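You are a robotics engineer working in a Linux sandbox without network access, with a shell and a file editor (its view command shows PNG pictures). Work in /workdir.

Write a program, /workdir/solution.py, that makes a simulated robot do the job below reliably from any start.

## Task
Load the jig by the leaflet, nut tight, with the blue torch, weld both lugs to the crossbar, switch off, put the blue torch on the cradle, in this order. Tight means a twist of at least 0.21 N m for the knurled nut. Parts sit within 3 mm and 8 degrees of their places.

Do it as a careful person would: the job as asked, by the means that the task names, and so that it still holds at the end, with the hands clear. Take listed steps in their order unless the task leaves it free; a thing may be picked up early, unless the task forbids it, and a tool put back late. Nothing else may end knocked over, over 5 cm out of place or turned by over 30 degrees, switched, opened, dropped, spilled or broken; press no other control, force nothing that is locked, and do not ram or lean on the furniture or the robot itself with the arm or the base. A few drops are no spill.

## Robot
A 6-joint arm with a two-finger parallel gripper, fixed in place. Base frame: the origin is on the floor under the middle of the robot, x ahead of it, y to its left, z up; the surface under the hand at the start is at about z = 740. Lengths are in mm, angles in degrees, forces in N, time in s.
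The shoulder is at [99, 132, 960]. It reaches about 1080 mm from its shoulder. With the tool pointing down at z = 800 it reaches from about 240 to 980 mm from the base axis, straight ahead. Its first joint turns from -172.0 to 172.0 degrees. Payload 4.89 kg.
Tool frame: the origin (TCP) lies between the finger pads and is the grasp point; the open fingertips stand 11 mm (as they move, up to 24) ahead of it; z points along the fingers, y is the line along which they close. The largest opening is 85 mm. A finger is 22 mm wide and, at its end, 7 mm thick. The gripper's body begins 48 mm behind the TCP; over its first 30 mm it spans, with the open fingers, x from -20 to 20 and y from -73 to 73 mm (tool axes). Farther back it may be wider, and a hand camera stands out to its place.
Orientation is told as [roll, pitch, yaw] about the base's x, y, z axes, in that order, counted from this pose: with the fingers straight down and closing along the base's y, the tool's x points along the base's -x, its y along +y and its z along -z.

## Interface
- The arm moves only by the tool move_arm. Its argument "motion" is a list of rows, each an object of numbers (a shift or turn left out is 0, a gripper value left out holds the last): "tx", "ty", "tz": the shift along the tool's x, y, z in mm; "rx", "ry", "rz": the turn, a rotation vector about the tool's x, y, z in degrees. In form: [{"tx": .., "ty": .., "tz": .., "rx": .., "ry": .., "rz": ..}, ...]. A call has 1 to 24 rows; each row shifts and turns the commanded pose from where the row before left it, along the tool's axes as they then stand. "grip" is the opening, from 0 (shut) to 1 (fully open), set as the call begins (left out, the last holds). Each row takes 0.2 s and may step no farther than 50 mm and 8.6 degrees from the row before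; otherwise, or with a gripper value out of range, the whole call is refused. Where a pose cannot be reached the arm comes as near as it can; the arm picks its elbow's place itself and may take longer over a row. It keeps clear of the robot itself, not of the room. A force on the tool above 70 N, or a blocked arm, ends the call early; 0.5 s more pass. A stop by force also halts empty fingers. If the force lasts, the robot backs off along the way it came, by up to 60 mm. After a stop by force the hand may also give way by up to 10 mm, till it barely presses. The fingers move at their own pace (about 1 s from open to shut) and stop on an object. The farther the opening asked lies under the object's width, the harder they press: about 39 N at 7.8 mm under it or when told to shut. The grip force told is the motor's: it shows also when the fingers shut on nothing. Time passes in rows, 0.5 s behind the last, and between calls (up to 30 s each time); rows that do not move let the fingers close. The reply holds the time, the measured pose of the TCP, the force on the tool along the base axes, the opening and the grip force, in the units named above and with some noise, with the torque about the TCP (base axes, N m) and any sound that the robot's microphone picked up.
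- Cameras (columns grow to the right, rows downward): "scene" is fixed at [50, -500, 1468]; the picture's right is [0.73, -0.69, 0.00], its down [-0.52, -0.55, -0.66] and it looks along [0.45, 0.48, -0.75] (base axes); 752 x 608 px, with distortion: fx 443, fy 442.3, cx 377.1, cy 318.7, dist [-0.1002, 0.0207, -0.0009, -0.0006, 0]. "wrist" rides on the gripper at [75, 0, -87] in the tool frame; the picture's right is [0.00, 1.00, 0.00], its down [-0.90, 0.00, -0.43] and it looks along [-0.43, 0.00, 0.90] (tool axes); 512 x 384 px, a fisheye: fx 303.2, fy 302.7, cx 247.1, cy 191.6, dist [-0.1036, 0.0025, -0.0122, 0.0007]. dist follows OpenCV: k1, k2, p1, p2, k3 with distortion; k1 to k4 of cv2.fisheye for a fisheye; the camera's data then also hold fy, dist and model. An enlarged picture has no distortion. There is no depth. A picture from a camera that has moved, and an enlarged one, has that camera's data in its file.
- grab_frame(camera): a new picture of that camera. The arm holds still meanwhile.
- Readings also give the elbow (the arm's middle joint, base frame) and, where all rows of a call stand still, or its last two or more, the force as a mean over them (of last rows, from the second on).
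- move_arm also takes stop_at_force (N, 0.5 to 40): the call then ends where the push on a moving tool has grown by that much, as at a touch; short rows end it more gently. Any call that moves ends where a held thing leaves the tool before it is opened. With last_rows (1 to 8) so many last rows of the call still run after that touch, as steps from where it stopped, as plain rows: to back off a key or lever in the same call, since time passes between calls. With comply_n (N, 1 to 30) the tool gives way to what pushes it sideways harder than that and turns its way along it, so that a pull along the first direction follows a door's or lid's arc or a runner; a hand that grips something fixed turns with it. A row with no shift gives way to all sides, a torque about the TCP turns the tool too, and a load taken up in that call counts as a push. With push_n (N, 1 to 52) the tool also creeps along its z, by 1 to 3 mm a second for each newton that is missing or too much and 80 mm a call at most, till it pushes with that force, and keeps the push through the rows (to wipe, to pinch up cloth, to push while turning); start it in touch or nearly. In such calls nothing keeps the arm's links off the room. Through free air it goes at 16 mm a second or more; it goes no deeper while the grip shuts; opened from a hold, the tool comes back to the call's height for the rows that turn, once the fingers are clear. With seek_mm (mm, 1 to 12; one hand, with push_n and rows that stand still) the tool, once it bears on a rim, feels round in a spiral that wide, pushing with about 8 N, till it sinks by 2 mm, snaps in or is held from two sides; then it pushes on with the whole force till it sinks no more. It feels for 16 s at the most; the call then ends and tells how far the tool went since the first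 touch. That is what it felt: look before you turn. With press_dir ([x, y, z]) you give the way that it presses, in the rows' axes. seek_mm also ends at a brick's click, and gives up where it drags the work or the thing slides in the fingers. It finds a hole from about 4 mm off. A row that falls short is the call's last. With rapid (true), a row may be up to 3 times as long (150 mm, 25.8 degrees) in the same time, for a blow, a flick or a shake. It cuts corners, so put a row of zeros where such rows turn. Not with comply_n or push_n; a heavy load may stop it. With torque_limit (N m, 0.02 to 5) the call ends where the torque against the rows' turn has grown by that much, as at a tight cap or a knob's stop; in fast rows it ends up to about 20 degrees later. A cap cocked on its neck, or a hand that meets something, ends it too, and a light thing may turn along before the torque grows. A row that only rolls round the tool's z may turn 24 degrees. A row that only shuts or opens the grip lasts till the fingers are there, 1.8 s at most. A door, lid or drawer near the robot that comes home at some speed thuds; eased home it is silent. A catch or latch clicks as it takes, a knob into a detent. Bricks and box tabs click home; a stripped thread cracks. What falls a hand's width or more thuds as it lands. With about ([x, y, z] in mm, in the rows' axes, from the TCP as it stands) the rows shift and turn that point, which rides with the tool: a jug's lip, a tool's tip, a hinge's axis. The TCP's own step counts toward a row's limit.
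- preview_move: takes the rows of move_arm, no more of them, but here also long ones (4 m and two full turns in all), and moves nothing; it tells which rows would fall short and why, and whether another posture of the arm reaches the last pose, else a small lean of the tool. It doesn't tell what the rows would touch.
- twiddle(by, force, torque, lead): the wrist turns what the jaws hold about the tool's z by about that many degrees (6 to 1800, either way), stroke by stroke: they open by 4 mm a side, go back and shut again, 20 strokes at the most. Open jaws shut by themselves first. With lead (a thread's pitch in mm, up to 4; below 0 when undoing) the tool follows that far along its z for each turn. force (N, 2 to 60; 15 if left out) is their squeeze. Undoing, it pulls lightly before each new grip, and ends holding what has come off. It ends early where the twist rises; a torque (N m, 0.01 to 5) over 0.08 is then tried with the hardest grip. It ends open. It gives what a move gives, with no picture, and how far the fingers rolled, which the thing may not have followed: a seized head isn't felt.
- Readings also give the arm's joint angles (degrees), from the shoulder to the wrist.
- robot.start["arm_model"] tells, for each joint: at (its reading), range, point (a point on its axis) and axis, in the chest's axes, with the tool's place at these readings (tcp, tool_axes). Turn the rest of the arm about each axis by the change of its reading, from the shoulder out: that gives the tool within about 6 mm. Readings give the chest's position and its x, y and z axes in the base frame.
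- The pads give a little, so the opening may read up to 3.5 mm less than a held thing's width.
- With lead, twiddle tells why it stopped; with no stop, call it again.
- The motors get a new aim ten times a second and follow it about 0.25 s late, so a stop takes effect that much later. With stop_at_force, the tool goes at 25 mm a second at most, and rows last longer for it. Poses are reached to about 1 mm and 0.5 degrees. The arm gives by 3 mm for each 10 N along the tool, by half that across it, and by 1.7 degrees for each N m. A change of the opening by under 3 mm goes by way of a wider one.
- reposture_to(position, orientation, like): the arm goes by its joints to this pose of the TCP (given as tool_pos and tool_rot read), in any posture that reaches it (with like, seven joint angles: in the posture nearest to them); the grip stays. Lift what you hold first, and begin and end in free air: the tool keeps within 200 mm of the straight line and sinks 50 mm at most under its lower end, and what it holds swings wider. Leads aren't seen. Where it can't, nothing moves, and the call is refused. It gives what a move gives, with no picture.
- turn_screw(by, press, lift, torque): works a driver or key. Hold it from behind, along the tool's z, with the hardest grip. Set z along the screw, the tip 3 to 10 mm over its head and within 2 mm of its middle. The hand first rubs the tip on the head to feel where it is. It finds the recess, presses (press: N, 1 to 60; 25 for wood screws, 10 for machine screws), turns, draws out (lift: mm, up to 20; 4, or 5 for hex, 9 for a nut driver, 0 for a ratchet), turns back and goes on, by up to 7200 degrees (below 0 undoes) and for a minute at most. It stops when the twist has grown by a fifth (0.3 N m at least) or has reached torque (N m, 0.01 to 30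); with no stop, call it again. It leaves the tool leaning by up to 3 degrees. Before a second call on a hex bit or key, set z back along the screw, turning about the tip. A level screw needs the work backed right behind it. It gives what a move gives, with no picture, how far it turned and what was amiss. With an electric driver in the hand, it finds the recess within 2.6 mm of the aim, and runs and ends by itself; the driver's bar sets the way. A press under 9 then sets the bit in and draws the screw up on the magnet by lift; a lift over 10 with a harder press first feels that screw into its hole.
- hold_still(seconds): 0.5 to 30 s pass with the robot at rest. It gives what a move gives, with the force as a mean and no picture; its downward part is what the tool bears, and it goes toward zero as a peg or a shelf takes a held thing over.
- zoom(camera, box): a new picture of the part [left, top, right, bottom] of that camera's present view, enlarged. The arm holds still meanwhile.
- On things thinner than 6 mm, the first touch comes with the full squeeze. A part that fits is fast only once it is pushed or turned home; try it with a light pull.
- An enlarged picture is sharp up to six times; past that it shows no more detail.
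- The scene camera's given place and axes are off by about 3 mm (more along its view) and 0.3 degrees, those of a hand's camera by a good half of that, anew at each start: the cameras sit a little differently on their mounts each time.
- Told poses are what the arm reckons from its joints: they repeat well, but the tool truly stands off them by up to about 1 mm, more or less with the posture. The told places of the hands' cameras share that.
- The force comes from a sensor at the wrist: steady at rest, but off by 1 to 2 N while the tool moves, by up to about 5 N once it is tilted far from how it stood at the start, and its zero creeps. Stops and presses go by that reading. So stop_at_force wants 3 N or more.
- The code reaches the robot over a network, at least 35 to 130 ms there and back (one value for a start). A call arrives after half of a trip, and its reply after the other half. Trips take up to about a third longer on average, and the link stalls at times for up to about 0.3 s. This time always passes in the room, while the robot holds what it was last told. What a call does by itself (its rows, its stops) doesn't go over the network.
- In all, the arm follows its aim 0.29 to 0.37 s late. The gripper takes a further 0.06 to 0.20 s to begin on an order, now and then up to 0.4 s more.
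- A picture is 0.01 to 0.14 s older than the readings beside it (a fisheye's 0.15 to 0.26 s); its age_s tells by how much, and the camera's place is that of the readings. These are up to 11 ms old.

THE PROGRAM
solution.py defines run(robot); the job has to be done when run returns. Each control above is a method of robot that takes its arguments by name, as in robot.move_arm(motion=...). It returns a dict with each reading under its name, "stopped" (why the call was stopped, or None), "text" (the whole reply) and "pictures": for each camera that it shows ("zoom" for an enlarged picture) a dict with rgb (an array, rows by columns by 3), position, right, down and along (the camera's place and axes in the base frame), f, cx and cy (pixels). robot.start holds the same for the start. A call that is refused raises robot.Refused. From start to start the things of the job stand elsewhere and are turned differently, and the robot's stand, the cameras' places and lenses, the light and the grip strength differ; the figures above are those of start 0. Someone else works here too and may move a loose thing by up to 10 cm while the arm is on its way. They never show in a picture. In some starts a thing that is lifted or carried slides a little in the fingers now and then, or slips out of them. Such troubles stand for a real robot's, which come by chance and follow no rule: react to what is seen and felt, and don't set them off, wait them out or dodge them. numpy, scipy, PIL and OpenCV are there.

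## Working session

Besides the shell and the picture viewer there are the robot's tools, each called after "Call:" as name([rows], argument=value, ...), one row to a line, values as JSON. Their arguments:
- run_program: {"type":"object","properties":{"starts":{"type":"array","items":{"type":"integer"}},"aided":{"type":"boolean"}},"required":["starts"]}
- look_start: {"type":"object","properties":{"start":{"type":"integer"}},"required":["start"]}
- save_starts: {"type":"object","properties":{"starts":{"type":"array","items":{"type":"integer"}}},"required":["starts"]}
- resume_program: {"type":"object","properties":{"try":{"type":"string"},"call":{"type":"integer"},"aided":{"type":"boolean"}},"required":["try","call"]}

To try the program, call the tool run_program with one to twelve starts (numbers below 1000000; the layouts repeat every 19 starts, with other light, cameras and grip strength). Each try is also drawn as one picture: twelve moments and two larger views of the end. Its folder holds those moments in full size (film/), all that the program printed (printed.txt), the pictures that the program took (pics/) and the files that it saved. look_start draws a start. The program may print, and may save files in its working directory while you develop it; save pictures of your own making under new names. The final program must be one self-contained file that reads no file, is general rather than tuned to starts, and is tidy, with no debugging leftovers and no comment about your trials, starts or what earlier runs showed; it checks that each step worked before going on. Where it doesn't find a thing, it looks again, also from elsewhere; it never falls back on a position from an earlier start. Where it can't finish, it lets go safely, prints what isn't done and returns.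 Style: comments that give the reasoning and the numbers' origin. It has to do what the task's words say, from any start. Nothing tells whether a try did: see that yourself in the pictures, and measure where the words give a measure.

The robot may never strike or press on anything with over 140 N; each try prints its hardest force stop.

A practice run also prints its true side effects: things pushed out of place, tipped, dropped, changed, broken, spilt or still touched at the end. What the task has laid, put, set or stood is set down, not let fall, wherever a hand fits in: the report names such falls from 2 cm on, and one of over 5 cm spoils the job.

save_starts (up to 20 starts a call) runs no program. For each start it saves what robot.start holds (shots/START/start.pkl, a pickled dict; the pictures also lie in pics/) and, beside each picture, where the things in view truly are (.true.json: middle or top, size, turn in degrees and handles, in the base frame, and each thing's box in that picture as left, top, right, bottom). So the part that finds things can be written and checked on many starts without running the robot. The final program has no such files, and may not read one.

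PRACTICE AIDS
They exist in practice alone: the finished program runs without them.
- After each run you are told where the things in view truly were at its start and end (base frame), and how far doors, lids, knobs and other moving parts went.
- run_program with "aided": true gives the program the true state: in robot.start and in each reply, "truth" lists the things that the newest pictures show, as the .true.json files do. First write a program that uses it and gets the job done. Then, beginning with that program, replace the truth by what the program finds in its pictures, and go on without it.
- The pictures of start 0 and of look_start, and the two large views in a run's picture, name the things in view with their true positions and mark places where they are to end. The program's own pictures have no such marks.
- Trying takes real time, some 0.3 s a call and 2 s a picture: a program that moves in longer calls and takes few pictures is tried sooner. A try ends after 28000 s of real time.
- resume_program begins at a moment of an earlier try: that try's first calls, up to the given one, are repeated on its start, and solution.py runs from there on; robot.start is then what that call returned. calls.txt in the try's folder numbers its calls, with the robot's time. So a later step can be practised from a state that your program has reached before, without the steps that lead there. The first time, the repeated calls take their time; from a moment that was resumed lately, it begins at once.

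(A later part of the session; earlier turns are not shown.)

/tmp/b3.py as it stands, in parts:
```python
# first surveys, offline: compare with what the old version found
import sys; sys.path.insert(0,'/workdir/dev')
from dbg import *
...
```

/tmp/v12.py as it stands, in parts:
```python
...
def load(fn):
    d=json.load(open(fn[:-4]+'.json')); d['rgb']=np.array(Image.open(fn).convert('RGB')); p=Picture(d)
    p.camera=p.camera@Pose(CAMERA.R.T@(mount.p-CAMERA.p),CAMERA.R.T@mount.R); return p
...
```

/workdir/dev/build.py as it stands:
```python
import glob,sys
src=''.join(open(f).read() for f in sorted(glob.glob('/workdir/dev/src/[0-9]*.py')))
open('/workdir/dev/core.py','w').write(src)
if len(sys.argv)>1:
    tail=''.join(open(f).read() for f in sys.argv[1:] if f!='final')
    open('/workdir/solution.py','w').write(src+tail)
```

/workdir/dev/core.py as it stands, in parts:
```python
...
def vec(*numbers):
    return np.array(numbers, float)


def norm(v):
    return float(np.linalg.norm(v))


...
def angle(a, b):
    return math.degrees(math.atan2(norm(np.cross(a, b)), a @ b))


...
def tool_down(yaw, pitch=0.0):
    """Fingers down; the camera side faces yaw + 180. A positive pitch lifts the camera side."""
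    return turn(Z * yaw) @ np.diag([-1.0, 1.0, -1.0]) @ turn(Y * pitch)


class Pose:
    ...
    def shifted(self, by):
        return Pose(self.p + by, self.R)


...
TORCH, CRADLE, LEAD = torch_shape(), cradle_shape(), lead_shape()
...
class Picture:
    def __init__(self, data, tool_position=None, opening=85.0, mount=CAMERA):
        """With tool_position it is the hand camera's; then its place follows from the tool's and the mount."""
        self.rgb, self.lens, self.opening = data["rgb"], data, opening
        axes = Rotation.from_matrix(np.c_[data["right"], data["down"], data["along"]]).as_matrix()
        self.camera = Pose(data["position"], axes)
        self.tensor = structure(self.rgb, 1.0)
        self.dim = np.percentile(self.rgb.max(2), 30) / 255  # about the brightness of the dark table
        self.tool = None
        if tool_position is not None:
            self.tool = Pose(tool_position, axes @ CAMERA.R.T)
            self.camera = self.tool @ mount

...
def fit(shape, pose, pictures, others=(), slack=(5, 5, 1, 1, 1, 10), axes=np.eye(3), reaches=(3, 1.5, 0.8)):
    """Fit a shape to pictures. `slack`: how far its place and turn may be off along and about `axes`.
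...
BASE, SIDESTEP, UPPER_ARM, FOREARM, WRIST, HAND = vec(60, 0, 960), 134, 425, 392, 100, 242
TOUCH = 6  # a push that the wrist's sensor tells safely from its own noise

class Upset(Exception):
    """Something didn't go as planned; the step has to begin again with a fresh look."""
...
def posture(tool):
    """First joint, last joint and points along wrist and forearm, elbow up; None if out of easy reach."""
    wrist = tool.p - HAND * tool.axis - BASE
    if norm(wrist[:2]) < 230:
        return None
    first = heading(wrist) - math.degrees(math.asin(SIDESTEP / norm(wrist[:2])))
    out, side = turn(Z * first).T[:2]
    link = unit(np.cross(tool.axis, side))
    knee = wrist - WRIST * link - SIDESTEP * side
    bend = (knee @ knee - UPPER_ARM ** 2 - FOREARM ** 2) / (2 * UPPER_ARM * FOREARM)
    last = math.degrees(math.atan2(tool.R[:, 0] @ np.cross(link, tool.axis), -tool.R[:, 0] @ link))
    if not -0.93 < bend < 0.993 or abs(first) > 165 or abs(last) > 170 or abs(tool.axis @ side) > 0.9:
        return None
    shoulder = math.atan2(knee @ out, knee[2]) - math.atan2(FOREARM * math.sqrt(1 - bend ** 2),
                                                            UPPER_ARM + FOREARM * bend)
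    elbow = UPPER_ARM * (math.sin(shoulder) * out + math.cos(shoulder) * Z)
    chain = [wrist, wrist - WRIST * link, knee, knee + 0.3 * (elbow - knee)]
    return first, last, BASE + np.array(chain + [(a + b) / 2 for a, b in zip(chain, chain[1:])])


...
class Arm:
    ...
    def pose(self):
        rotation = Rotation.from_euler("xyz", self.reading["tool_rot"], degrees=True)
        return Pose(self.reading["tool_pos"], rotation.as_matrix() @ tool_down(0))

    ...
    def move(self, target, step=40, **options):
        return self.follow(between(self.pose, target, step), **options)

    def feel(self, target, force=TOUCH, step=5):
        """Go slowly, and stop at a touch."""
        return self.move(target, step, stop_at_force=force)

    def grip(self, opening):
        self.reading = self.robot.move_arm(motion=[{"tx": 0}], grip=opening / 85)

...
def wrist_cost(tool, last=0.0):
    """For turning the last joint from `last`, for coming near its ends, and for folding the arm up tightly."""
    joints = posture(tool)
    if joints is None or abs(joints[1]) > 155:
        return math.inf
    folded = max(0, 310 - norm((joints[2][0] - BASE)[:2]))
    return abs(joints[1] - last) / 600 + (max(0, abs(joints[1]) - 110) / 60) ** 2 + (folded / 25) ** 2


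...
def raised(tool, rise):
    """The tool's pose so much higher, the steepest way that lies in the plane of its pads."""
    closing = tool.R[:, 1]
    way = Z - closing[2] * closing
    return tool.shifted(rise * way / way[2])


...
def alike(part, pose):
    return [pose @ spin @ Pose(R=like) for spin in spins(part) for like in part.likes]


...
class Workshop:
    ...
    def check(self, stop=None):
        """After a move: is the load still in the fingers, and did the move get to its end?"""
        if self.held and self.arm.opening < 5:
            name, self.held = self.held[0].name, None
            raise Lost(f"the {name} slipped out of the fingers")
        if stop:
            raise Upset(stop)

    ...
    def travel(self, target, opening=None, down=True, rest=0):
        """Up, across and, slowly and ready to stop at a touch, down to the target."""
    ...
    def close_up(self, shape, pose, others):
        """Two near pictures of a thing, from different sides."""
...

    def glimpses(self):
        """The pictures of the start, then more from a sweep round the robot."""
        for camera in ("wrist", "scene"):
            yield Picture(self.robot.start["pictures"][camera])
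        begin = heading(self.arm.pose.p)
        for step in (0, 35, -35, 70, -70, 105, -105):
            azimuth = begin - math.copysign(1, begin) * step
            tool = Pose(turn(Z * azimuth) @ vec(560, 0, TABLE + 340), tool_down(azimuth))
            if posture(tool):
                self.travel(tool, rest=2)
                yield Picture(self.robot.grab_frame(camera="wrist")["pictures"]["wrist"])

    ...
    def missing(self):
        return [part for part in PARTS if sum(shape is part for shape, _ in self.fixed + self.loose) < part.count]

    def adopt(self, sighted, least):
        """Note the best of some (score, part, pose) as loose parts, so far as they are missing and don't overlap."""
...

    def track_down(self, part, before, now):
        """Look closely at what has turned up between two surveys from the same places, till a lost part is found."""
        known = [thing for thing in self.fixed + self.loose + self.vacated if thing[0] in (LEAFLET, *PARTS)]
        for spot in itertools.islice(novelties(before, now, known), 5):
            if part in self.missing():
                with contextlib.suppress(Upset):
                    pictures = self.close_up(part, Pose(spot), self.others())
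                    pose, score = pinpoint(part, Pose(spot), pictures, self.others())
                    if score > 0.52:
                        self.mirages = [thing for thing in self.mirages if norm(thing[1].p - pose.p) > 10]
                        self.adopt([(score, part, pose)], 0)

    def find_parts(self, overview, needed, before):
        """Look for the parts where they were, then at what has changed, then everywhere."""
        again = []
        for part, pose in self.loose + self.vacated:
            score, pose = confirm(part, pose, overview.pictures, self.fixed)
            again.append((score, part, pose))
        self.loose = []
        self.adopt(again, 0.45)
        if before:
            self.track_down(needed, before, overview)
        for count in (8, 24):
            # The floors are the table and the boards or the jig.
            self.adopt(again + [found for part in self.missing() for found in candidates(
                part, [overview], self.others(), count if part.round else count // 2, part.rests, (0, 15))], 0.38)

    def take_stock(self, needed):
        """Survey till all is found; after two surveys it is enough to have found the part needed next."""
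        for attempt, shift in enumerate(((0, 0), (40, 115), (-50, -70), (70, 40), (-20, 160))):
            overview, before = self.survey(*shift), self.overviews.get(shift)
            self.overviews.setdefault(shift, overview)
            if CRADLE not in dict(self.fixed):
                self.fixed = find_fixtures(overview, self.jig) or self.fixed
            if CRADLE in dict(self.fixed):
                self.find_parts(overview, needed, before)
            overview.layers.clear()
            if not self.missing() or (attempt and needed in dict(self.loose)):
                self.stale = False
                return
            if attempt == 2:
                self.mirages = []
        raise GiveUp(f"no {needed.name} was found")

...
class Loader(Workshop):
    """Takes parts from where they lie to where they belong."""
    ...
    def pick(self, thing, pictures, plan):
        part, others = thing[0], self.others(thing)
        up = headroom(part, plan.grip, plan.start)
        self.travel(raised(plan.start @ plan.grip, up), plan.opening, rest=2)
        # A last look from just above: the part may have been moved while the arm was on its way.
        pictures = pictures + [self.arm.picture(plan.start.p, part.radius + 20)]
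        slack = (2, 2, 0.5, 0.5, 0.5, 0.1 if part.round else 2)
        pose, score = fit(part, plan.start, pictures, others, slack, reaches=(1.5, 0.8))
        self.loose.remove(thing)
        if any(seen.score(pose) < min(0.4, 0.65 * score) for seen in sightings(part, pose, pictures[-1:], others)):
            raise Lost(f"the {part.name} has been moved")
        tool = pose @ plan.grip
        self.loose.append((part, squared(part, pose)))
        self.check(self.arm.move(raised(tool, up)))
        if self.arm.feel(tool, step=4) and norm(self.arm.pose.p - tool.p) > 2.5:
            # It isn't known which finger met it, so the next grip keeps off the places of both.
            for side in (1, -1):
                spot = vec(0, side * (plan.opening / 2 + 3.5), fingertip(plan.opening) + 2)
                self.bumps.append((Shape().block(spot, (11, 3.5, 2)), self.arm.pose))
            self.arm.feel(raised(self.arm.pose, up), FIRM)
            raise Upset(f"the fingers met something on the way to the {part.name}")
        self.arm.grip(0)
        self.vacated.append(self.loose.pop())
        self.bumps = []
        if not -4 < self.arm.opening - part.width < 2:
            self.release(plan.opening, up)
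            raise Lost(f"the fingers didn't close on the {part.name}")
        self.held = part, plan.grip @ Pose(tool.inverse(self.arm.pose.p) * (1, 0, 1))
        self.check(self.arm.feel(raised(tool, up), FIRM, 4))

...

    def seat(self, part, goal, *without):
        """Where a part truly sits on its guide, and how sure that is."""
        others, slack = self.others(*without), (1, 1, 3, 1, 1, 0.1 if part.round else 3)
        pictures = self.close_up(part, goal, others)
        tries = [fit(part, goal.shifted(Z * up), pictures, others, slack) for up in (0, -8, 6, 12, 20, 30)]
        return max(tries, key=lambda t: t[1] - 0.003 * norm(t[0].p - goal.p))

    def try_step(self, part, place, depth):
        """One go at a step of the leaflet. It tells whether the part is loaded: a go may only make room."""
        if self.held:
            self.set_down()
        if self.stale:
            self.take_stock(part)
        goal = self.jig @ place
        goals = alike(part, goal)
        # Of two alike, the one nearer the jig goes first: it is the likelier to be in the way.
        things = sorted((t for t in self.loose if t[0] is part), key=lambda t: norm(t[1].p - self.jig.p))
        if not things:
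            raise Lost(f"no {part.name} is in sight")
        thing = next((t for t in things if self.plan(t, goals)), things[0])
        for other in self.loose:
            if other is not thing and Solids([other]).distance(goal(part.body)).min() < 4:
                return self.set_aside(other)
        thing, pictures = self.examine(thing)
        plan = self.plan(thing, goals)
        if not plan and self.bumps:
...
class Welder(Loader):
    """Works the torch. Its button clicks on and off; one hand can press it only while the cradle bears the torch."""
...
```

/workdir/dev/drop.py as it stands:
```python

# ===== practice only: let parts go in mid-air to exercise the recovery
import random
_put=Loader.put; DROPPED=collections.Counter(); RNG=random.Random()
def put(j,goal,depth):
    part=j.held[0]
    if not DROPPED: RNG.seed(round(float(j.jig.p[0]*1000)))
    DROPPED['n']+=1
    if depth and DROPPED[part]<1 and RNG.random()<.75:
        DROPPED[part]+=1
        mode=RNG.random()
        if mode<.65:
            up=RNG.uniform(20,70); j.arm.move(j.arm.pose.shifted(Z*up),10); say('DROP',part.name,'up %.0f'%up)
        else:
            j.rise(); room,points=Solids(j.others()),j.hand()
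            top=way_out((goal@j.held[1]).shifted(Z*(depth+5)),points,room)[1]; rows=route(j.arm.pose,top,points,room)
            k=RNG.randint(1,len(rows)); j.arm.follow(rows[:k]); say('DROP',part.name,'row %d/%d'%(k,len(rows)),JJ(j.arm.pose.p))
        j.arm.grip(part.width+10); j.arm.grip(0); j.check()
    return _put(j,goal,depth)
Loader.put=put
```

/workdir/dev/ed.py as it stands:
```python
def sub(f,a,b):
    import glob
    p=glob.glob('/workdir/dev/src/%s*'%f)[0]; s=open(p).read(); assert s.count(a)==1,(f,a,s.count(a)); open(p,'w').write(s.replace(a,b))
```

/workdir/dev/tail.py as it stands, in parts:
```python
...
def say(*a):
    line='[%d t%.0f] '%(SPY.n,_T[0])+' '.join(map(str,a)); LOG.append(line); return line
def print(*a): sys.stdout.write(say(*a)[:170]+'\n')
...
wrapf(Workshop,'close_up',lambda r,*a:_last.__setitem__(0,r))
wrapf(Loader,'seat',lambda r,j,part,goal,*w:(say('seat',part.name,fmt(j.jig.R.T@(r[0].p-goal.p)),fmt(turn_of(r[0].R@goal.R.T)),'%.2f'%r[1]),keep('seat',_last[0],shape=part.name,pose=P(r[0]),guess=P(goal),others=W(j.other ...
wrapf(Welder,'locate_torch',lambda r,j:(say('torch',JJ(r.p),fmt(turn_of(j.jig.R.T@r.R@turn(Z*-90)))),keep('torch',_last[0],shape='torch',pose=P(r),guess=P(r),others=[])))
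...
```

```bash
cd /workdir; cp -r dev/src dev/src_v028; python3 - <<'E'
import sys; sys.path.insert(0,'/workdir/dev')
from ed import sub
sub('5','''TOUCH = 6 ''','''MAST = vec(-90, -170, 0)  # where the scene pictures show a mast on the robot's stand
TOUCH = 6 ''')
sub('5','''    """First joint, last joint and points along wrist and forearm, elbow up; None if out of easy reach."""''',
'''    """First joint, last joint, points along wrist and forearm, and gap to the mast; None if out of easy reach."""''')
sub('5','''    chain = [wrist, wrist - WRIST * link, knee, knee + 0.3 * (elbow - knee)]
    return first, last, BASE + np.array(chain + [(a + b) / 2 for a, b in zip(chain, chain[1:])])
''','''    # The arm keeps the axes of the joints at the forearm's ends 95 from the mast's, and that of the forearm 75.
    near, far = sorted(((elbow + BASE - MAST) @ out, (knee + BASE - MAST) @ out))
    across = (MAST - BASE) @ side
    gap = min(math.hypot(min(abs(near), abs(far)), max(0, -across, across - SIDESTEP)) - 95,
              math.hypot(max(0, near, -far), across) - 75)
    chain = [wrist, wrist - WRIST * link, knee, knee + 0.3 * (elbow - knee)]
    chain += [(a + b) / 2 for a, b in zip(chain, chain[1:])]
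    return None if gap < -3 else (first, last, BASE + np.array(chain), gap)
''')
sub('6','''    """For turning the last joint from `last`, for coming near its ends, and for folding the arm up tightly."""
    joints = posture(tool)
    if joints is None or abs(joints[1]) > 155:
        return math.inf
    folded = max(0, 310 - norm((joints[2][0] - BASE)[:2]))
    return abs(joints[1] - last) / 600 + (max(0, abs(joints[1]) - 110) / 60) ** 2 + (folded / 25) ** 2
''','''    """For turning the last joint from `last`, for coming near its ends, and for folding the arm up tightly."""
    joints = posture(tool)
    if joints is None or abs(joints[1]) > 155 or joints[3] < 3:
        return math.inf
    folded = max(0, 310 - norm((joints[2][0] - BASE)[:2]), 25 - joints[3])
    return abs(joints[1] - last) / 600 + (max(0, abs(joints[1]) - 110) / 60) ** 2 + (folded / 25) ** 2
''')
sub('7','''        self.check(self.arm.move(raised(tool, up)))
        if self.arm.feel(tool, step=4) and''','''        self.check(self.arm.move(raised(tool, up)))
        if norm(self.arm.pose.p - raised(tool, up).p) > 8:
            raise Upset(f"the arm falls short of the {part.name}")
        if self.arm.feel(tool, step=4) and''')
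seat='''    def seat(self, part, goal, *without):
        """Where a part truly sits on its guide, and how sure that is."""
        others, slack = self.others(*without), (1, 1, 3, 1, 1, 0.1 if part.round else 3)
        pictures = self.close_up(part, goal, others)
        tries = [fit(part, goal.shifted(Z * up), pictures, others, slack) for up in (0, -8, 6, 12, 20, 30)]
        return max(tries, key=lambda t: t[1] - 0.003 * norm(t[0].p - goal.p))

'''
sub('7',seat,'')
sub('7','    def glimpses(self):',seat+'    def glimpses(self):')
sub('7','''    def track_down(self, part, before, now):
        """Look closely at what has turned up between two surveys from the same places, till a lost part is found."""
        known =''','''    def track_down(self, part, goal, before, now):
        """Look closely for a lost part: on its guide, then at what has turned up between two like surveys."""
        if part in self.missing():
            with contextlib.suppress(Upset):
                # One that has dropped onto its guide is taken up like any other, and set down properly.
                pose, score = self.seat(part, goal)
                self.adopt([(score, part, pose)], 0.65)
        known =''')
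sub('7','def find_parts(self, overview, needed, before):','def find_parts(self, overview, needed, goal, before):')
sub('7','self.track_down(needed, before, overview)','self.track_down(needed, goal, before, overview)')
sub('7','def take_stock(self, needed):','def take_stock(self, needed, goal):')
sub('7','self.find_parts(overview, needed, before)','self.find_parts(overview, needed, goal, before)')
sub('7','''        if self.stale:
            self.take_stock(part)
        goal = self.jig @ place
        goals = alike(part, goal)
''','''        goal = self.jig @ place
        goals = alike(part, goal)
        if self.stale:
            self.take_stock(part, goal)
''')
E
sed -i "s/wrapf(Loader,'seat'/wrapf(Workshop,'seat'/" dev/tail.py
grep -n "posture(" dev/src/*.py; grep -n "take_stock\|find_parts\|track_down" /tmp/b3.py dev/*.py | grep -v "^dev/core\|solution_025"; python3 dev/build.py; cat > /tmp/p7.py <<'E'
import sys,pickle,re,collections; sys.path.insert(0,'/workdir/dev')
from core import *
res=pickle.load(open('/workdir/runs/030_start67/probe.pkl','rb'))
C=collections.Counter()
for p,R,n,t in res:
    m=re.search(r'would fall short: row ([\d, ]+)\(',t)
    rows=[int(x) for x in m.group(1).replace(',',' ').split()] if m else []
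    y=0 if not rows else 1 if rows==[n] else 2
    tool=Pose(p,R); c=wrist_cost(tool)
    C[y,'None' if posture(tool) is None else 'inf' if c==math.inf else '>2' if c>2 else 'ok']+=1
    if y and c<2: print(y,p.round(),round(c,1),round(posture(tool)[3]),round(angle(tool.axis,-Z)),t[:120])
print(sorted(C.items()))
import glob
for s in range(19):
    d=pickle.load(open(f'/workdir/shots/{s}/start.pkl','rb'))
    j=posture(Pose(d['tool_pos'],Rotation.from_euler('xyz',d['tool_rot'],degrees=True).as_matrix()@tool_down(0))); print(s,j and round(j[3]),end='; ')
E
python3 /tmp/p7.py
```

```text
dev/src/5_arm.py:19:def posture(tool):
dev/src/5_arm.py:49:        yaw, joints = heading(-lean.T @ tool.R[:, 0]), posture(tool)
dev/src/6_plan.py:16:    joints = posture(tool)
dev/src/6_plan.py:36:        gap = posture(top) and min(clearance(pose, points, room) for pose in between(tool, top, 12)[::-1])
dev/src/6_plan.py:83:    joints = posture(tool)
dev/src/7_job.py:101:            if posture(tool):
/tmp/b3.py:13:    w.adopt=spy; w.find_parts(ov,PIN,None); old=things(e['loose']); out=[]
dev/collect.py:5:    j=Welder(robot); j.find_jig(); j.take_stock(PIN)
dev/collect.py:28:    globals()['find_parts']=lambda *a:[]
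dev/ev_survey.py:11:        got=find_parts(ov,w.wanted(),[],fixed,w.seems); out=[]
dev/tail.py:43:wrapf(Workshop,'find_parts',lambda r,j,*a: keep('survey',_ov[0],shape='jig',pose=P(j.jig),others=W(j.fixed),loose=W(j.loose)) or say('survey',len(j.fixed),*['%s%s%s'%(a.name[:3],fmt(j.jig.inverse(b.p).round()).replace('.0',''),'/%d'%angle(b.axis,Z) if b.axis[2]<.99 else '') for a,b in j.loose]))
dev/x_drag.py:3:    j=Welder(robot); j.find_jig(); j.take_stock(PIN)
2 [ -44. -497.  851.] 0.1 28 41 would fall short: row 2, 3 (row 2: the arm would meet the robot's body; short by 49.0 mm and 4.0 degrees; another postur
2 [ -21. -534.  883.] 0.0 65 62 would fall short: row 2 (row 2: the arm would meet the robot's body; short by 10.0 mm and 1.0 degrees; another posture o
1 [ -13. -403.  789.] 0.7 61 61 would fall short: row 12 (row 12: the arm would meet the robot's body; short by 30.0 mm and 0.0 degrees; no clear postur
1 [ 160. -252.  780.] 0.0 142 57 would fall short: row 7 (row 7: the arm would meet the robot's body; short by 6.0 mm and 0.0 degrees; no clear posture r
2 [ -59. -574.  942.] 0.1 22 37 would fall short: row 2, 3, 4, 5, 6, 7, 8 (row 2: the arm would meet the robot's body; short by 58.0 mm and 5.0 degrees;
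2 [ -29. -616.  827.] 0.2 44 52 would fall short: row 2 (row 2: the arm would meet the robot's body; short by 17.0 mm and 2.0 degrees; another posture o
1 [  93.  298. 1060.] 0.9 10 23 would fall short: row 10 (row 10: the arm would meet the robot's body; short by 5.0 mm and 0.0 degrees; no clear posture
1 [ 143. -221.  776.] 0.2 70 34 would fall short: row 9 (row 9: the arm would meet the robot's body; short by 53.0 mm and 0.0 degrees; no clear posture 
1 [  5. 346. 858.] 0.8 130 59 would fall short: row 12 (row 12: joint 6 at its end (1 is at the shoulder); short by 193.0 mm and 2.0 degrees; another 
2 [-49. 345. 820.] 0.2 169 59 would fall short: row 7, 8 (row 7: the arm would meet the robot's body; short by 5.0 mm and 2.0 degrees; another posture
[((0, '>2'), 29), ((0, 'inf'), 5), ((0, 'ok'), 554), ((1, '>2'), 6), ((1, 'None'), 60), ((1, 'inf'), 3), ((1, 'ok'), 5), ((2, '>2'), 1), ((2, 'None'), 32), ((2, 'ok'), 5)]
0 130; 1 129; 2 123; 3 140; 4 141; 5 162; 6 146; 7 48; 8 130; 9 57; 10 53; 11 102; 12 122; 13 96; 14 128; 15 143; 16 139; 17 135; 18 7; 
```

```bash
cd /workdir; sed -i 's/w.find_parts(ov,PIN,None)/w.find_parts(ov,PIN,None,None)/' /tmp/b3.py; cat > dev/drop2.py <<'E'

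# ===== practice only: let parts go just over their guides; log what an empty seat scores
_put=Loader.put; DROPPED=collections.Counter()
def put(j,goal,depth):
    part=j.held[0]
    if DROPPED[part]<1:
        DROPPED[part]+=1
        j.travel((goal@j.held[1]).shifted(Z*(depth+4)),down=False,rest=2); j.arm.move((goal@j.held[1]).shifted(Z*(depth+3)))
        say('DROP',part.name,'over guide')
        j.arm.grip(part.width+10); j.arm.move(j.arm.pose.shifted(Z*70),10); j.arm.grip(0); j.check()
    return _put(j,goal,depth)
Loader.put=put
_p2=Welder.persist
def persist2(j,action,*a):
    if action.__name__=='try_step' and CRADLE in dict(j.fixed):
        say('EMPTY'); j.seat(a[0],j.jig@a[1])
    return _p2(j,action,*a)
Welder.persist=persist2
E
python3 dev/build.py dev/tail.py dev/drop2.py
```

```text
(no output)
```

Call:
run_program(starts=[75,66,60])

```text
start 75: the program ran to its end; ended at 1450 s after 713 calls; force stops 0; side effects: none; picture: runs/031_start75/film.png
truly, at the start (base frame, mm): crossbar middle [623.0, -281.0, 760.0], turned -133.0 degrees; locating pin middle [649.0, 16.0, 777.0], turned 76.0 degrees; pivot bush middle [642.0, -452.0, 765.0], turned -110.0 degrees; copper spacer middle [356.0, -590.0, 750.0], turned -126.0 degrees; lug plate middle [153.0, -580.0, 763.0], turned -142.0 degrees; locating pin middle [861.0, -101.0, 777.0], turned 41.0 degrees; pivot bush middle [806.0, -301.0, 765.0], turned -177.0 degrees; copper spacer middle [262.0, -594.0, 750.0], turned -144.0 degrees; lug plate middle [89.0, -629.0, 763.0], turned -142.0 degrees; clamp strap middle [711.0, -208.0, 764.0], turned -138.0 degrees; knurled nut middle [691.0, -153.0, 760.0], turned 8.0 degrees; blue torch middle [408.0, -738.0, 807.0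], turned -135.0 degrees; cradle top [389.0, -756.0, 819.0], turned -135.0 degrees; blue lug board middle [171.0, -566.0, 752.0], turned -142.0 degrees
truly, at the end (base frame, mm): crossbar middle [475.0, -374.0, 782.0], turned -135.0 degrees; locating pin middle [414.0, -314.0, 779.0], turned -43.0 degrees; pivot bush middle [414.0, -314.0, 787.0], turned -99.0 degrees; lug plate middle [411.0, -374.0, 780.0], turned -135.0 degrees; locating pin middle [534.0, -434.0, 779.0], turned 10.0 degrees; pivot bush middle [534.0, -434.0, 787.0], turned -180.0 degrees; lug plate middle [475.0, -437.0, 780.0], turned -135.0 degrees; clamp strap middle [501.0, -348.0, 807.0], turned 45.0 degrees; knurled nut middle [501.0, -348.0, 820.0], turned 63.0 degrees; blue torch middle [408.0, -737.0, 807.0], turned -135.0 degrees; cradle top [389.0, -756.0, 819.0], turned -135.0 degrees; red torch button middle [422.0, -723.0, 856.0], slid to -0.0 (shut 0.0, open 4.0); blue lug board middle [171.0, -566.0, 752.0], turned -142.0 degrees
truly, parts that move: red torch button slides from 0 (shut) to 4 (open) mm: -0 at the start, -0 to 4 on the way, -0 at the end
[46 t107] Once more: the pin slipped out of the fingers
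[139 t265] Once more: the bush slipped out of the fingers
[243 t457] Once more: the crossbar slipped out of the fingers
[312 t596] Once more: the spacer slipped out of the fingers
[410 t767] Once more: the lug slipped out of the fingers
[507 t928] Once more: the strap slipped out of the fingers
[577 t1046] Once more: the nut slipped out of the fingers
[713 t1450] The job is done.

start 66: the program ran to its end; ended at 1405 s after 709 calls; force stops 0; side effects: none; picture: runs/031_start66/film.png
truly, at the start (base frame, mm): crossbar middle [657.0, -332.0, 760.0], turned -140.0 degrees; locating pin middle [479.0, -409.0, 793.0], turned -78.0 degrees; pivot bush middle [799.0, -462.0, 765.0], turned -159.0 degrees; copper spacer middle [169.0, -731.0, 750.0], turned -80.0 degrees; lug plate middle [298.0, -760.0, 763.0], turned -154.0 degrees; locating pin middle [948.0, -236.0, 777.0], turned -145.0 degrees; pivot bush middle [851.0, -307.0, 750.0], turned -139.0 degrees; copper spacer middle [523.0, -655.0, 750.0], turned 90.0 degrees; lug plate middle [226.0, -795.0, 763.0], turned -154.0 degrees; clamp strap middle [774.0, -284.0, 764.0], turned -136.0 degrees; knurled nut middle [844.0, -410.0, 748.0], turned 61.0 degrees; blue torch middle [479.0, -808.0, 807.0], turned -135.0 degrees; cradle top [460.0, -827.0, 819.0], turned -135.0 degrees; blue pin board middle [744.0, -202.0, 754.0], turned -136.0 degrees
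truly, at the end (base frame, mm): crossbar middle [546.0, -445.0, 782.0], turned -135.0 degrees; locating pin middle [485.0, -385.0, 779.0], turned -150.0 degrees; pivot bush middle [485.0, -385.0, 787.0], turned 89.0 degrees; lug plate middle [482.0, -444.0, 780.0], turned -135.0 degrees; locating pin middle [605.0, -505.0, 779.0], turned -172.0 degrees; pivot bush middle [605.0, -505.0, 787.0], turned 177.0 degrees; lug plate middle [545.0, -508.0, 780.0], turned -135.0 degrees; clamp strap middle [572.0, -419.0, 807.0], turned -135.0 degrees; knurled nut middle [572.0, -418.0, 820.0], turned 137.0 degrees; blue torch middle [480.0, -808.0, 807.0], turned -135.0 degrees; cradle top [460.0, -827.0, 819.0], turned -135.0 degrees; red torch button middle [493.0, -794.0, 855.0], slid to -0.0 (shut 0.0, open 4.0); blue lug board middle [319.0, -750.0, 752.0], turned -154.0 degrees
truly, parts that move: red torch button slides from 0 (shut) to 4 (open) mm: -0 at the start, -0 to 4 on the way, -0 at the end
[45 t97] Once more: the pin slipped out of the fingers
[142 t258] Once more: the bush slipped out of the fingers
[239 t422] Once more: the crossbar slipped out of the fingers
[308 t560] Once more: the spacer slipped out of the fingers
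[406 t729] Once more: the lug slipped out of the fingers
[504 t888] Once more: the strap slipped out of the fingers
[574 t1005] Once more: the nut slipped out of the fingers
[709 t1405] The job is done.

start 60: the program ran to its end; ended at 1583 s after 739 calls; force stops 0; side effects: none; picture: runs/031_start60/film.png
truly, at the start (base frame, mm): crossbar middle [544.0, -173.0, 760.0], turned -137.0 degrees; locating pin middle [695.0, -320.0, 777.0], turned 91.0 degrees; pivot bush middle [631.0, 20.0, 750.0], turned -136.0 degrees; copper spacer middle [143.0, -477.0, 756.0], turned 18.0 degrees; lug plate middle [226.0, -503.0, 763.0], turned -160.0 degrees; locating pin middle [508.0, -328.0, 793.0], turned -16.0 degrees; pivot bush middle [849.0, -83.0, 765.0], turned -36.0 degrees; copper spacer middle [324.0, -304.0, 750.0], turned -164.0 degrees; lug plate middle [151.0, -531.0, 763.0], turned -160.0 degrees; clamp strap middle [736.0, -202.0, 764.0], turned -138.0 degrees; knurled nut middle [827.0, -224.0, 748.0], turned -122.0 degrees; blue torch middle [408.0, -667.0, 807.0], turned -135.0 degrees; cradle top [389.0, -686.0, 819.0], turned -135.0 degrees; blue pin board middle [708.0, -120.0, 754.0], turned -138.0 degrees
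truly, at the end (base frame, mm): crossbar middle [474.0, -303.0, 782.0], turned -135.0 degrees; locating pin middle [534.0, -364.0, 779.0], turned 100.0 degrees; pivot bush middle [413.0, -243.0, 787.0], turned -180.0 degrees; copper spacer middle [475.0, -367.0, 766.0], turned -47.0 degrees; lug plate middle [411.0, -303.0, 780.0], turned -135.0 degrees; locating pin middle [414.0, -243.0, 779.0], turned -122.0 degrees; pivot bush middle [534.0, -363.0, 787.0], turned -30.0 degrees; copper spacer middle [411.0, -302.0, 766.0], turned -166.0 degrees; lug plate middle [475.0, -367.0, 780.0], turned -135.0 degrees; clamp strap middle [500.0, -278.0, 807.0], turned -135.0 degrees; knurled nut middle [501.0, -277.0, 820.0], turned -65.0 degrees; blue torch middle [407.0, -667.0, 807.0], turned -135.0 degrees; cradle top [389.0, -686.0, 819.0], turned -135.0 degrees; red torch button middle [421.0, -653.0, 856.0], slid to -0.0 (shut 0.0, open 4.0); blue lug board middle [248.0, -495.0, 752.0], turned -160.0 degrees
truly, parts that move: red torch button slides from 0 (shut) to 4 (open) mm: -0 at the start, -0 to 4 on the way, -0 at the end
[45 t102] Once more: the pin slipped out of the fingers
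[142 t284] Once more: the bush slipped out of the fingers
[239 t448] Once more: the crossbar slipped out of the fingers
[316 t664] Once more: the spacer slipped out of the fingers
[413 t840] Once more: the lug slipped out of the fingers
[511 t1003] Once more: the strap slipped out of the fingers
[581 t1129] Once more: the nut slipped out of the fingers
[681 t1466] Once more: the torch slid in the fingers
[739 t1582] The job is done.
```

```bash
cd /workdir; for s in 75 66 60; do echo == $s; grep -A12 EMPTY runs/031_start$s/log.txt | grep "\] seat" | awk '{print $4,$NF}' | tr '\n' ';'; echo; grep -A60 "DROP" runs/031_start$s/log.txt | grep -E "\] (seat|novel|exam)" | cut -c1-100 | head -30; done
```

```text
== 75
pin 0.15;bush 0.28;bush 0.31;crossbar 0.27;spacer 0.14;spacer 0.14;lug 0.30;lug 0.23;strap 0.23;nut 0.25;
[70 t142] seat pin [-0.2 0.3 -0.2] [-0.1 0.1 0.0] 0.86
[70 t142] novel [-94 -4]
[74 t147] exam pin [-85.2  0.3 21.8] tilt 0 0.84
[94 t184] seat pin [0.1 0.1 -0.2] [0.0 -0.1 -0.0] 0.82
[267 t490] seat crossbar [-0.6 0.4 0.6] [0.1 -0.2 0.3] 0.81
[267 t490] novel [104 -2] [-102 -20] [68 16] [62 -24] [-52 -22] [-12 -24]
[271 t495] exam crossbar [-0.6 -0.1 26.5] tilt 0 0.64
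[291 t561] seat crossbar [0.1 0.5 1.0] [0.1 -0.1 -0.2] 0.80
[336 t631] seat spacer [-0.4 -0.3 -0.0] [-0.1 -0.0 0.0] 0.95
[336 t631] novel [104  2] [-68 -50] [-100 -14] [68 -16] [-40 -20] [70 24]
[340 t636] exam spacer [-45.3 -43.5 10.0] tilt 0 0.94
[361 t681] seat spacer [-0.2 -0.0 -0.4] [0.4 -0.1 -0.0] 0.95
[434 t802] seat lug [-0.1 -0.3 -0.2] [0.8 -0.3 1.3] 0.90
[434 t802] novel [104  2] [-76 -54] [-54 -20] [32 -28] [-14 -24] [-102 -14]
[438 t807] exam lug [-45.1 -43.8 23.5] tilt 0 0.85
[458 t842] seat lug [0.1 0.0 -0.6] [0.4 -0.2 -0.2] 0.88
[531 t962] seat strap [0.4 -0.2 -0.0] [-0.1 -0.9 -0.2] 0.95
[531 t962] novel [104  4] [20 -28] [-74 -54] [52 310] [-20 -22] [48 262]
[535 t967] exam strap [0.4 37.6 51.1] tilt 0 0.90
[556 t1002] seat strap [0.5 -0.4 -0.0] [0.2 0.6 0.7] 0.93
[601 t1080] seat nut [0.2 -0.1 -0.8] [0.3 0.6 0.0] 0.92
[601 t1080] novel [104  2] [20 -28] [-74 -52] [48 262] [52 310] [-8 2]
[605 t1085] exam nut [0.1 38.3 71.8] tilt 0 0.93
[624 t1118] seat nut [0.2 0.3 0.2] [0.4 0.3 0.0] 0.93
== 66
pin 0.16;bush 0.34;bush 0.31;crossbar 0.25;spacer 0.13;spacer 0.14;lug 0.29;lug 0.23;strap 0.15;nut 0.24;
[69 t130] seat pin [0.2 -0.1 0.3] [0.3 0.3 0.0] 0.89
[69 t130] novel [398 22] [-88 -6]
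[73 t136] exam pin [-84.3 -0.2 21.8] tilt 0 0.84
[93 t172] seat pin [0.1 -0.2 -0.1] [0.2 -0.2 -0.0] 0.84
[166 t290] seat bush [0.3 -0.1 -0.4] [0.0 0.1 0.0] 0.88
[166 t290] novel [-88 -6] [98 2] [398 24]
[170 t295] exam bush [-84.6 -0.1 30.6] tilt 0 0.88
[190 t331] seat bush [-0.1 -0.4 -0.8] [0.0 -0.2 -0.0] 0.87
[263 t454] seat crossbar [0.5 -1.1 0.6] [0.1 -0.1 0.4] 0.86
[263 t454] novel [102 -12] [-104 -18] [-50 -22] [84 24] [56 -20] [-8 -22]
[267 t459] exam crossbar [0.7 -1.1 26.5] tilt 0 0.67
[287 t524] seat crossbar [1.0 0.7 0.9] [0.0 0.1 0.0] 0.84
[332 t594] seat spacer [0.0 -0.1 0.2] [0.4 -0.0 0.0] 0.95
[332 t594] novel [102 -12] [-50 -24] [-104 -12] [88 26] [56 -20] [-10 -20]
[336 t600] exam spacer [-44.8 -42.8 10.0] tilt 0 0.96
[357 t643] seat spacer [-0.1 -0.1 -0.7] [0.1 0.3 -0.0] 0.96
[430 t763] seat lug [-0.2 -0.2 -0.6] [1.0 -0.1 -0.3] 0.92
[430 t763] novel [-74 -58] [-48 -22] [102 -12] [40 -24] [-104 -14] [-8 -24]
[434 t768] exam lug [-45.3 -43.6 24.1] tilt 0 0.83
[454 t803] seat lug [-0.2 0.2 -0.7] [0.4 0.3 -0.1] 0.90
[528 t922] seat strap [0.6 0.1 0.7] [-0.0 -0.7 -0.4] 0.97
[528 t922] novel [22 -26] [-8 2] [50 252] [50 300] [102 -12] [-52 -22]
[532 t926] exam strap [0.9 38.1 52.0] tilt 0 0.94
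[553 t961] seat strap [0.6 -0.7 0.0] [-0.1 0.9 0.4] 0.91
[598 t1038] seat nut [0.2 0.0 0.5] [0.6 0.4 0.0] 0.94
[598 t1038] novel [22 -26] [-20 -22] [50 300] [50 252] [-60 -24] [102 -10]
[602 t1043] exam nut [0.4 37.9 72.0] tilt 0 0.89
[620 t1074] seat nut [0.3 0.2 0.3] [0.4 0.6 0.0] 0.94
== 60
pin 0.14;bush 0.35;bush 0.30;crossbar 0.26;spacer 0.12;spacer 0.08;lug 0.37;lug 0.29;strap 0.15;nut 0.23;
[69 t139] seat pin [0.2 0.2 0.7] [0.1 0.1 -0.0] 0.83
[69 t139] novel
[73 t144] exam pin [-84.4  0.1 21.6] tilt 0 0.81
[93 t182] seat pin [0.0 0.3 -0.3] [-0.0 0.0 0.0] 0.80
[166 t319] seat bush [0.2 0.6 -1.0] [-0.0 -0.1 -0.0] 0.85
[166 t319] novel [398 262] [98 -0] [-90 -4]
[170 t324] exam bush [-84.9  0.5 29.9] tilt 0 0.85
[190 t362] seat bush [0.0 0.1 -0.4] [0.2 -0.0 0.0] 0.82
[263 t483] seat crossbar [-0.2 0.6 6.0] [1.0 1.0 -0.3] 0.55
[263 t483] novel [-22 -20] [-40 24] [-62 -22] [0 22] [18 -22] [104 -0]
[267 t487] exam crossbar [1.2 3.2 27.5] tilt 0 0.42
[271 t522] exam crossbar [1.6 0.5 32.9] tilt 4 0.58
[275 t557] exam crossbar [1.6 0.7 32.7] tilt 4 0.59
[340 t700] seat spacer [0.4 0.1 -0.3] [0.3 -0.0 -0.0] 0.96
[340 t700] novel [102  4] [-102 -14] [-54 -24] [66 -16] [-68 -62] [-14 -20]
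[344 t706] exam spacer [-44.6 -43.3 10.0] tilt 0 0.96
[364 t746] seat spacer [-0.1 0.2 -1.4] [-0.0 0.2 -0.0] 0.96
[437 t875] seat lug [0.3 -0.1 -0.5] [0.8 -0.2 3.7] 0.92
[437 t875] novel [-76 -54] [102  2] [-54 -20] [-14 -26] [-102 -14] [64 -16]
[441 t881] exam lug [-44.7 -43.9 24.3] tilt 0 0.85
[461 t916] seat lug [-0.1 -0.1 -1.2] [0.2 0.3 0.1] 0.82
[535 t1040] seat strap [-0.2 -0.1 1.0] [-0.6 0.3 0.3] 0.91
[535 t1040] novel [102  4] [-76 -52] [18 -28] [116 282] [112 232] [-22 -22]
[539 t1044] exam strap [-0.4 37.8 52.4] tilt 0 0.89
[560 t1082] seat strap [-0.0 -0.9 -0.1] [-0.2 0.6 0.5] 0.89
[605 t1164] seat nut [0.2 0.1 0.2] [0.5 0.7 0.0] 0.94
[605 t1164] novel [102  2] [-66 -26] [18 -28] [116 282] [112 232] [-22 -22]
[609 t1170] exam nut [0.3 37.8 72.3] tilt 0 0.87
[627 t1200] seat nut [0.0 -0.1 0.2] [0.5 0.7 0.0] 0.92
```

```bash
cd /workdir; python3 - <<'E'
import sys; sys.path.insert(0,'/workdir/dev')
from ed import sub
sub('7','self.adopt([(score, part, pose)], 0.65)','self.adopt([(score, part, pose)], 0.52)')
sub('7','''        if self.held and self.arm.opening < 5:
            name, self.held = self.held[0].name, None
''','''        if self.held and (self.arm.opening < 5 or "left the tool" in (self.arm.reading["stopped"] or "")):
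            name, self.held = self.held[0].name, None
            self.arm.grip(self.arm.opening + 8)  # the fingers may have shut on its guide instead
''')
E
python3 dev/build.py dev/tail.py dev/drop.py
```

```text
(no output)
```

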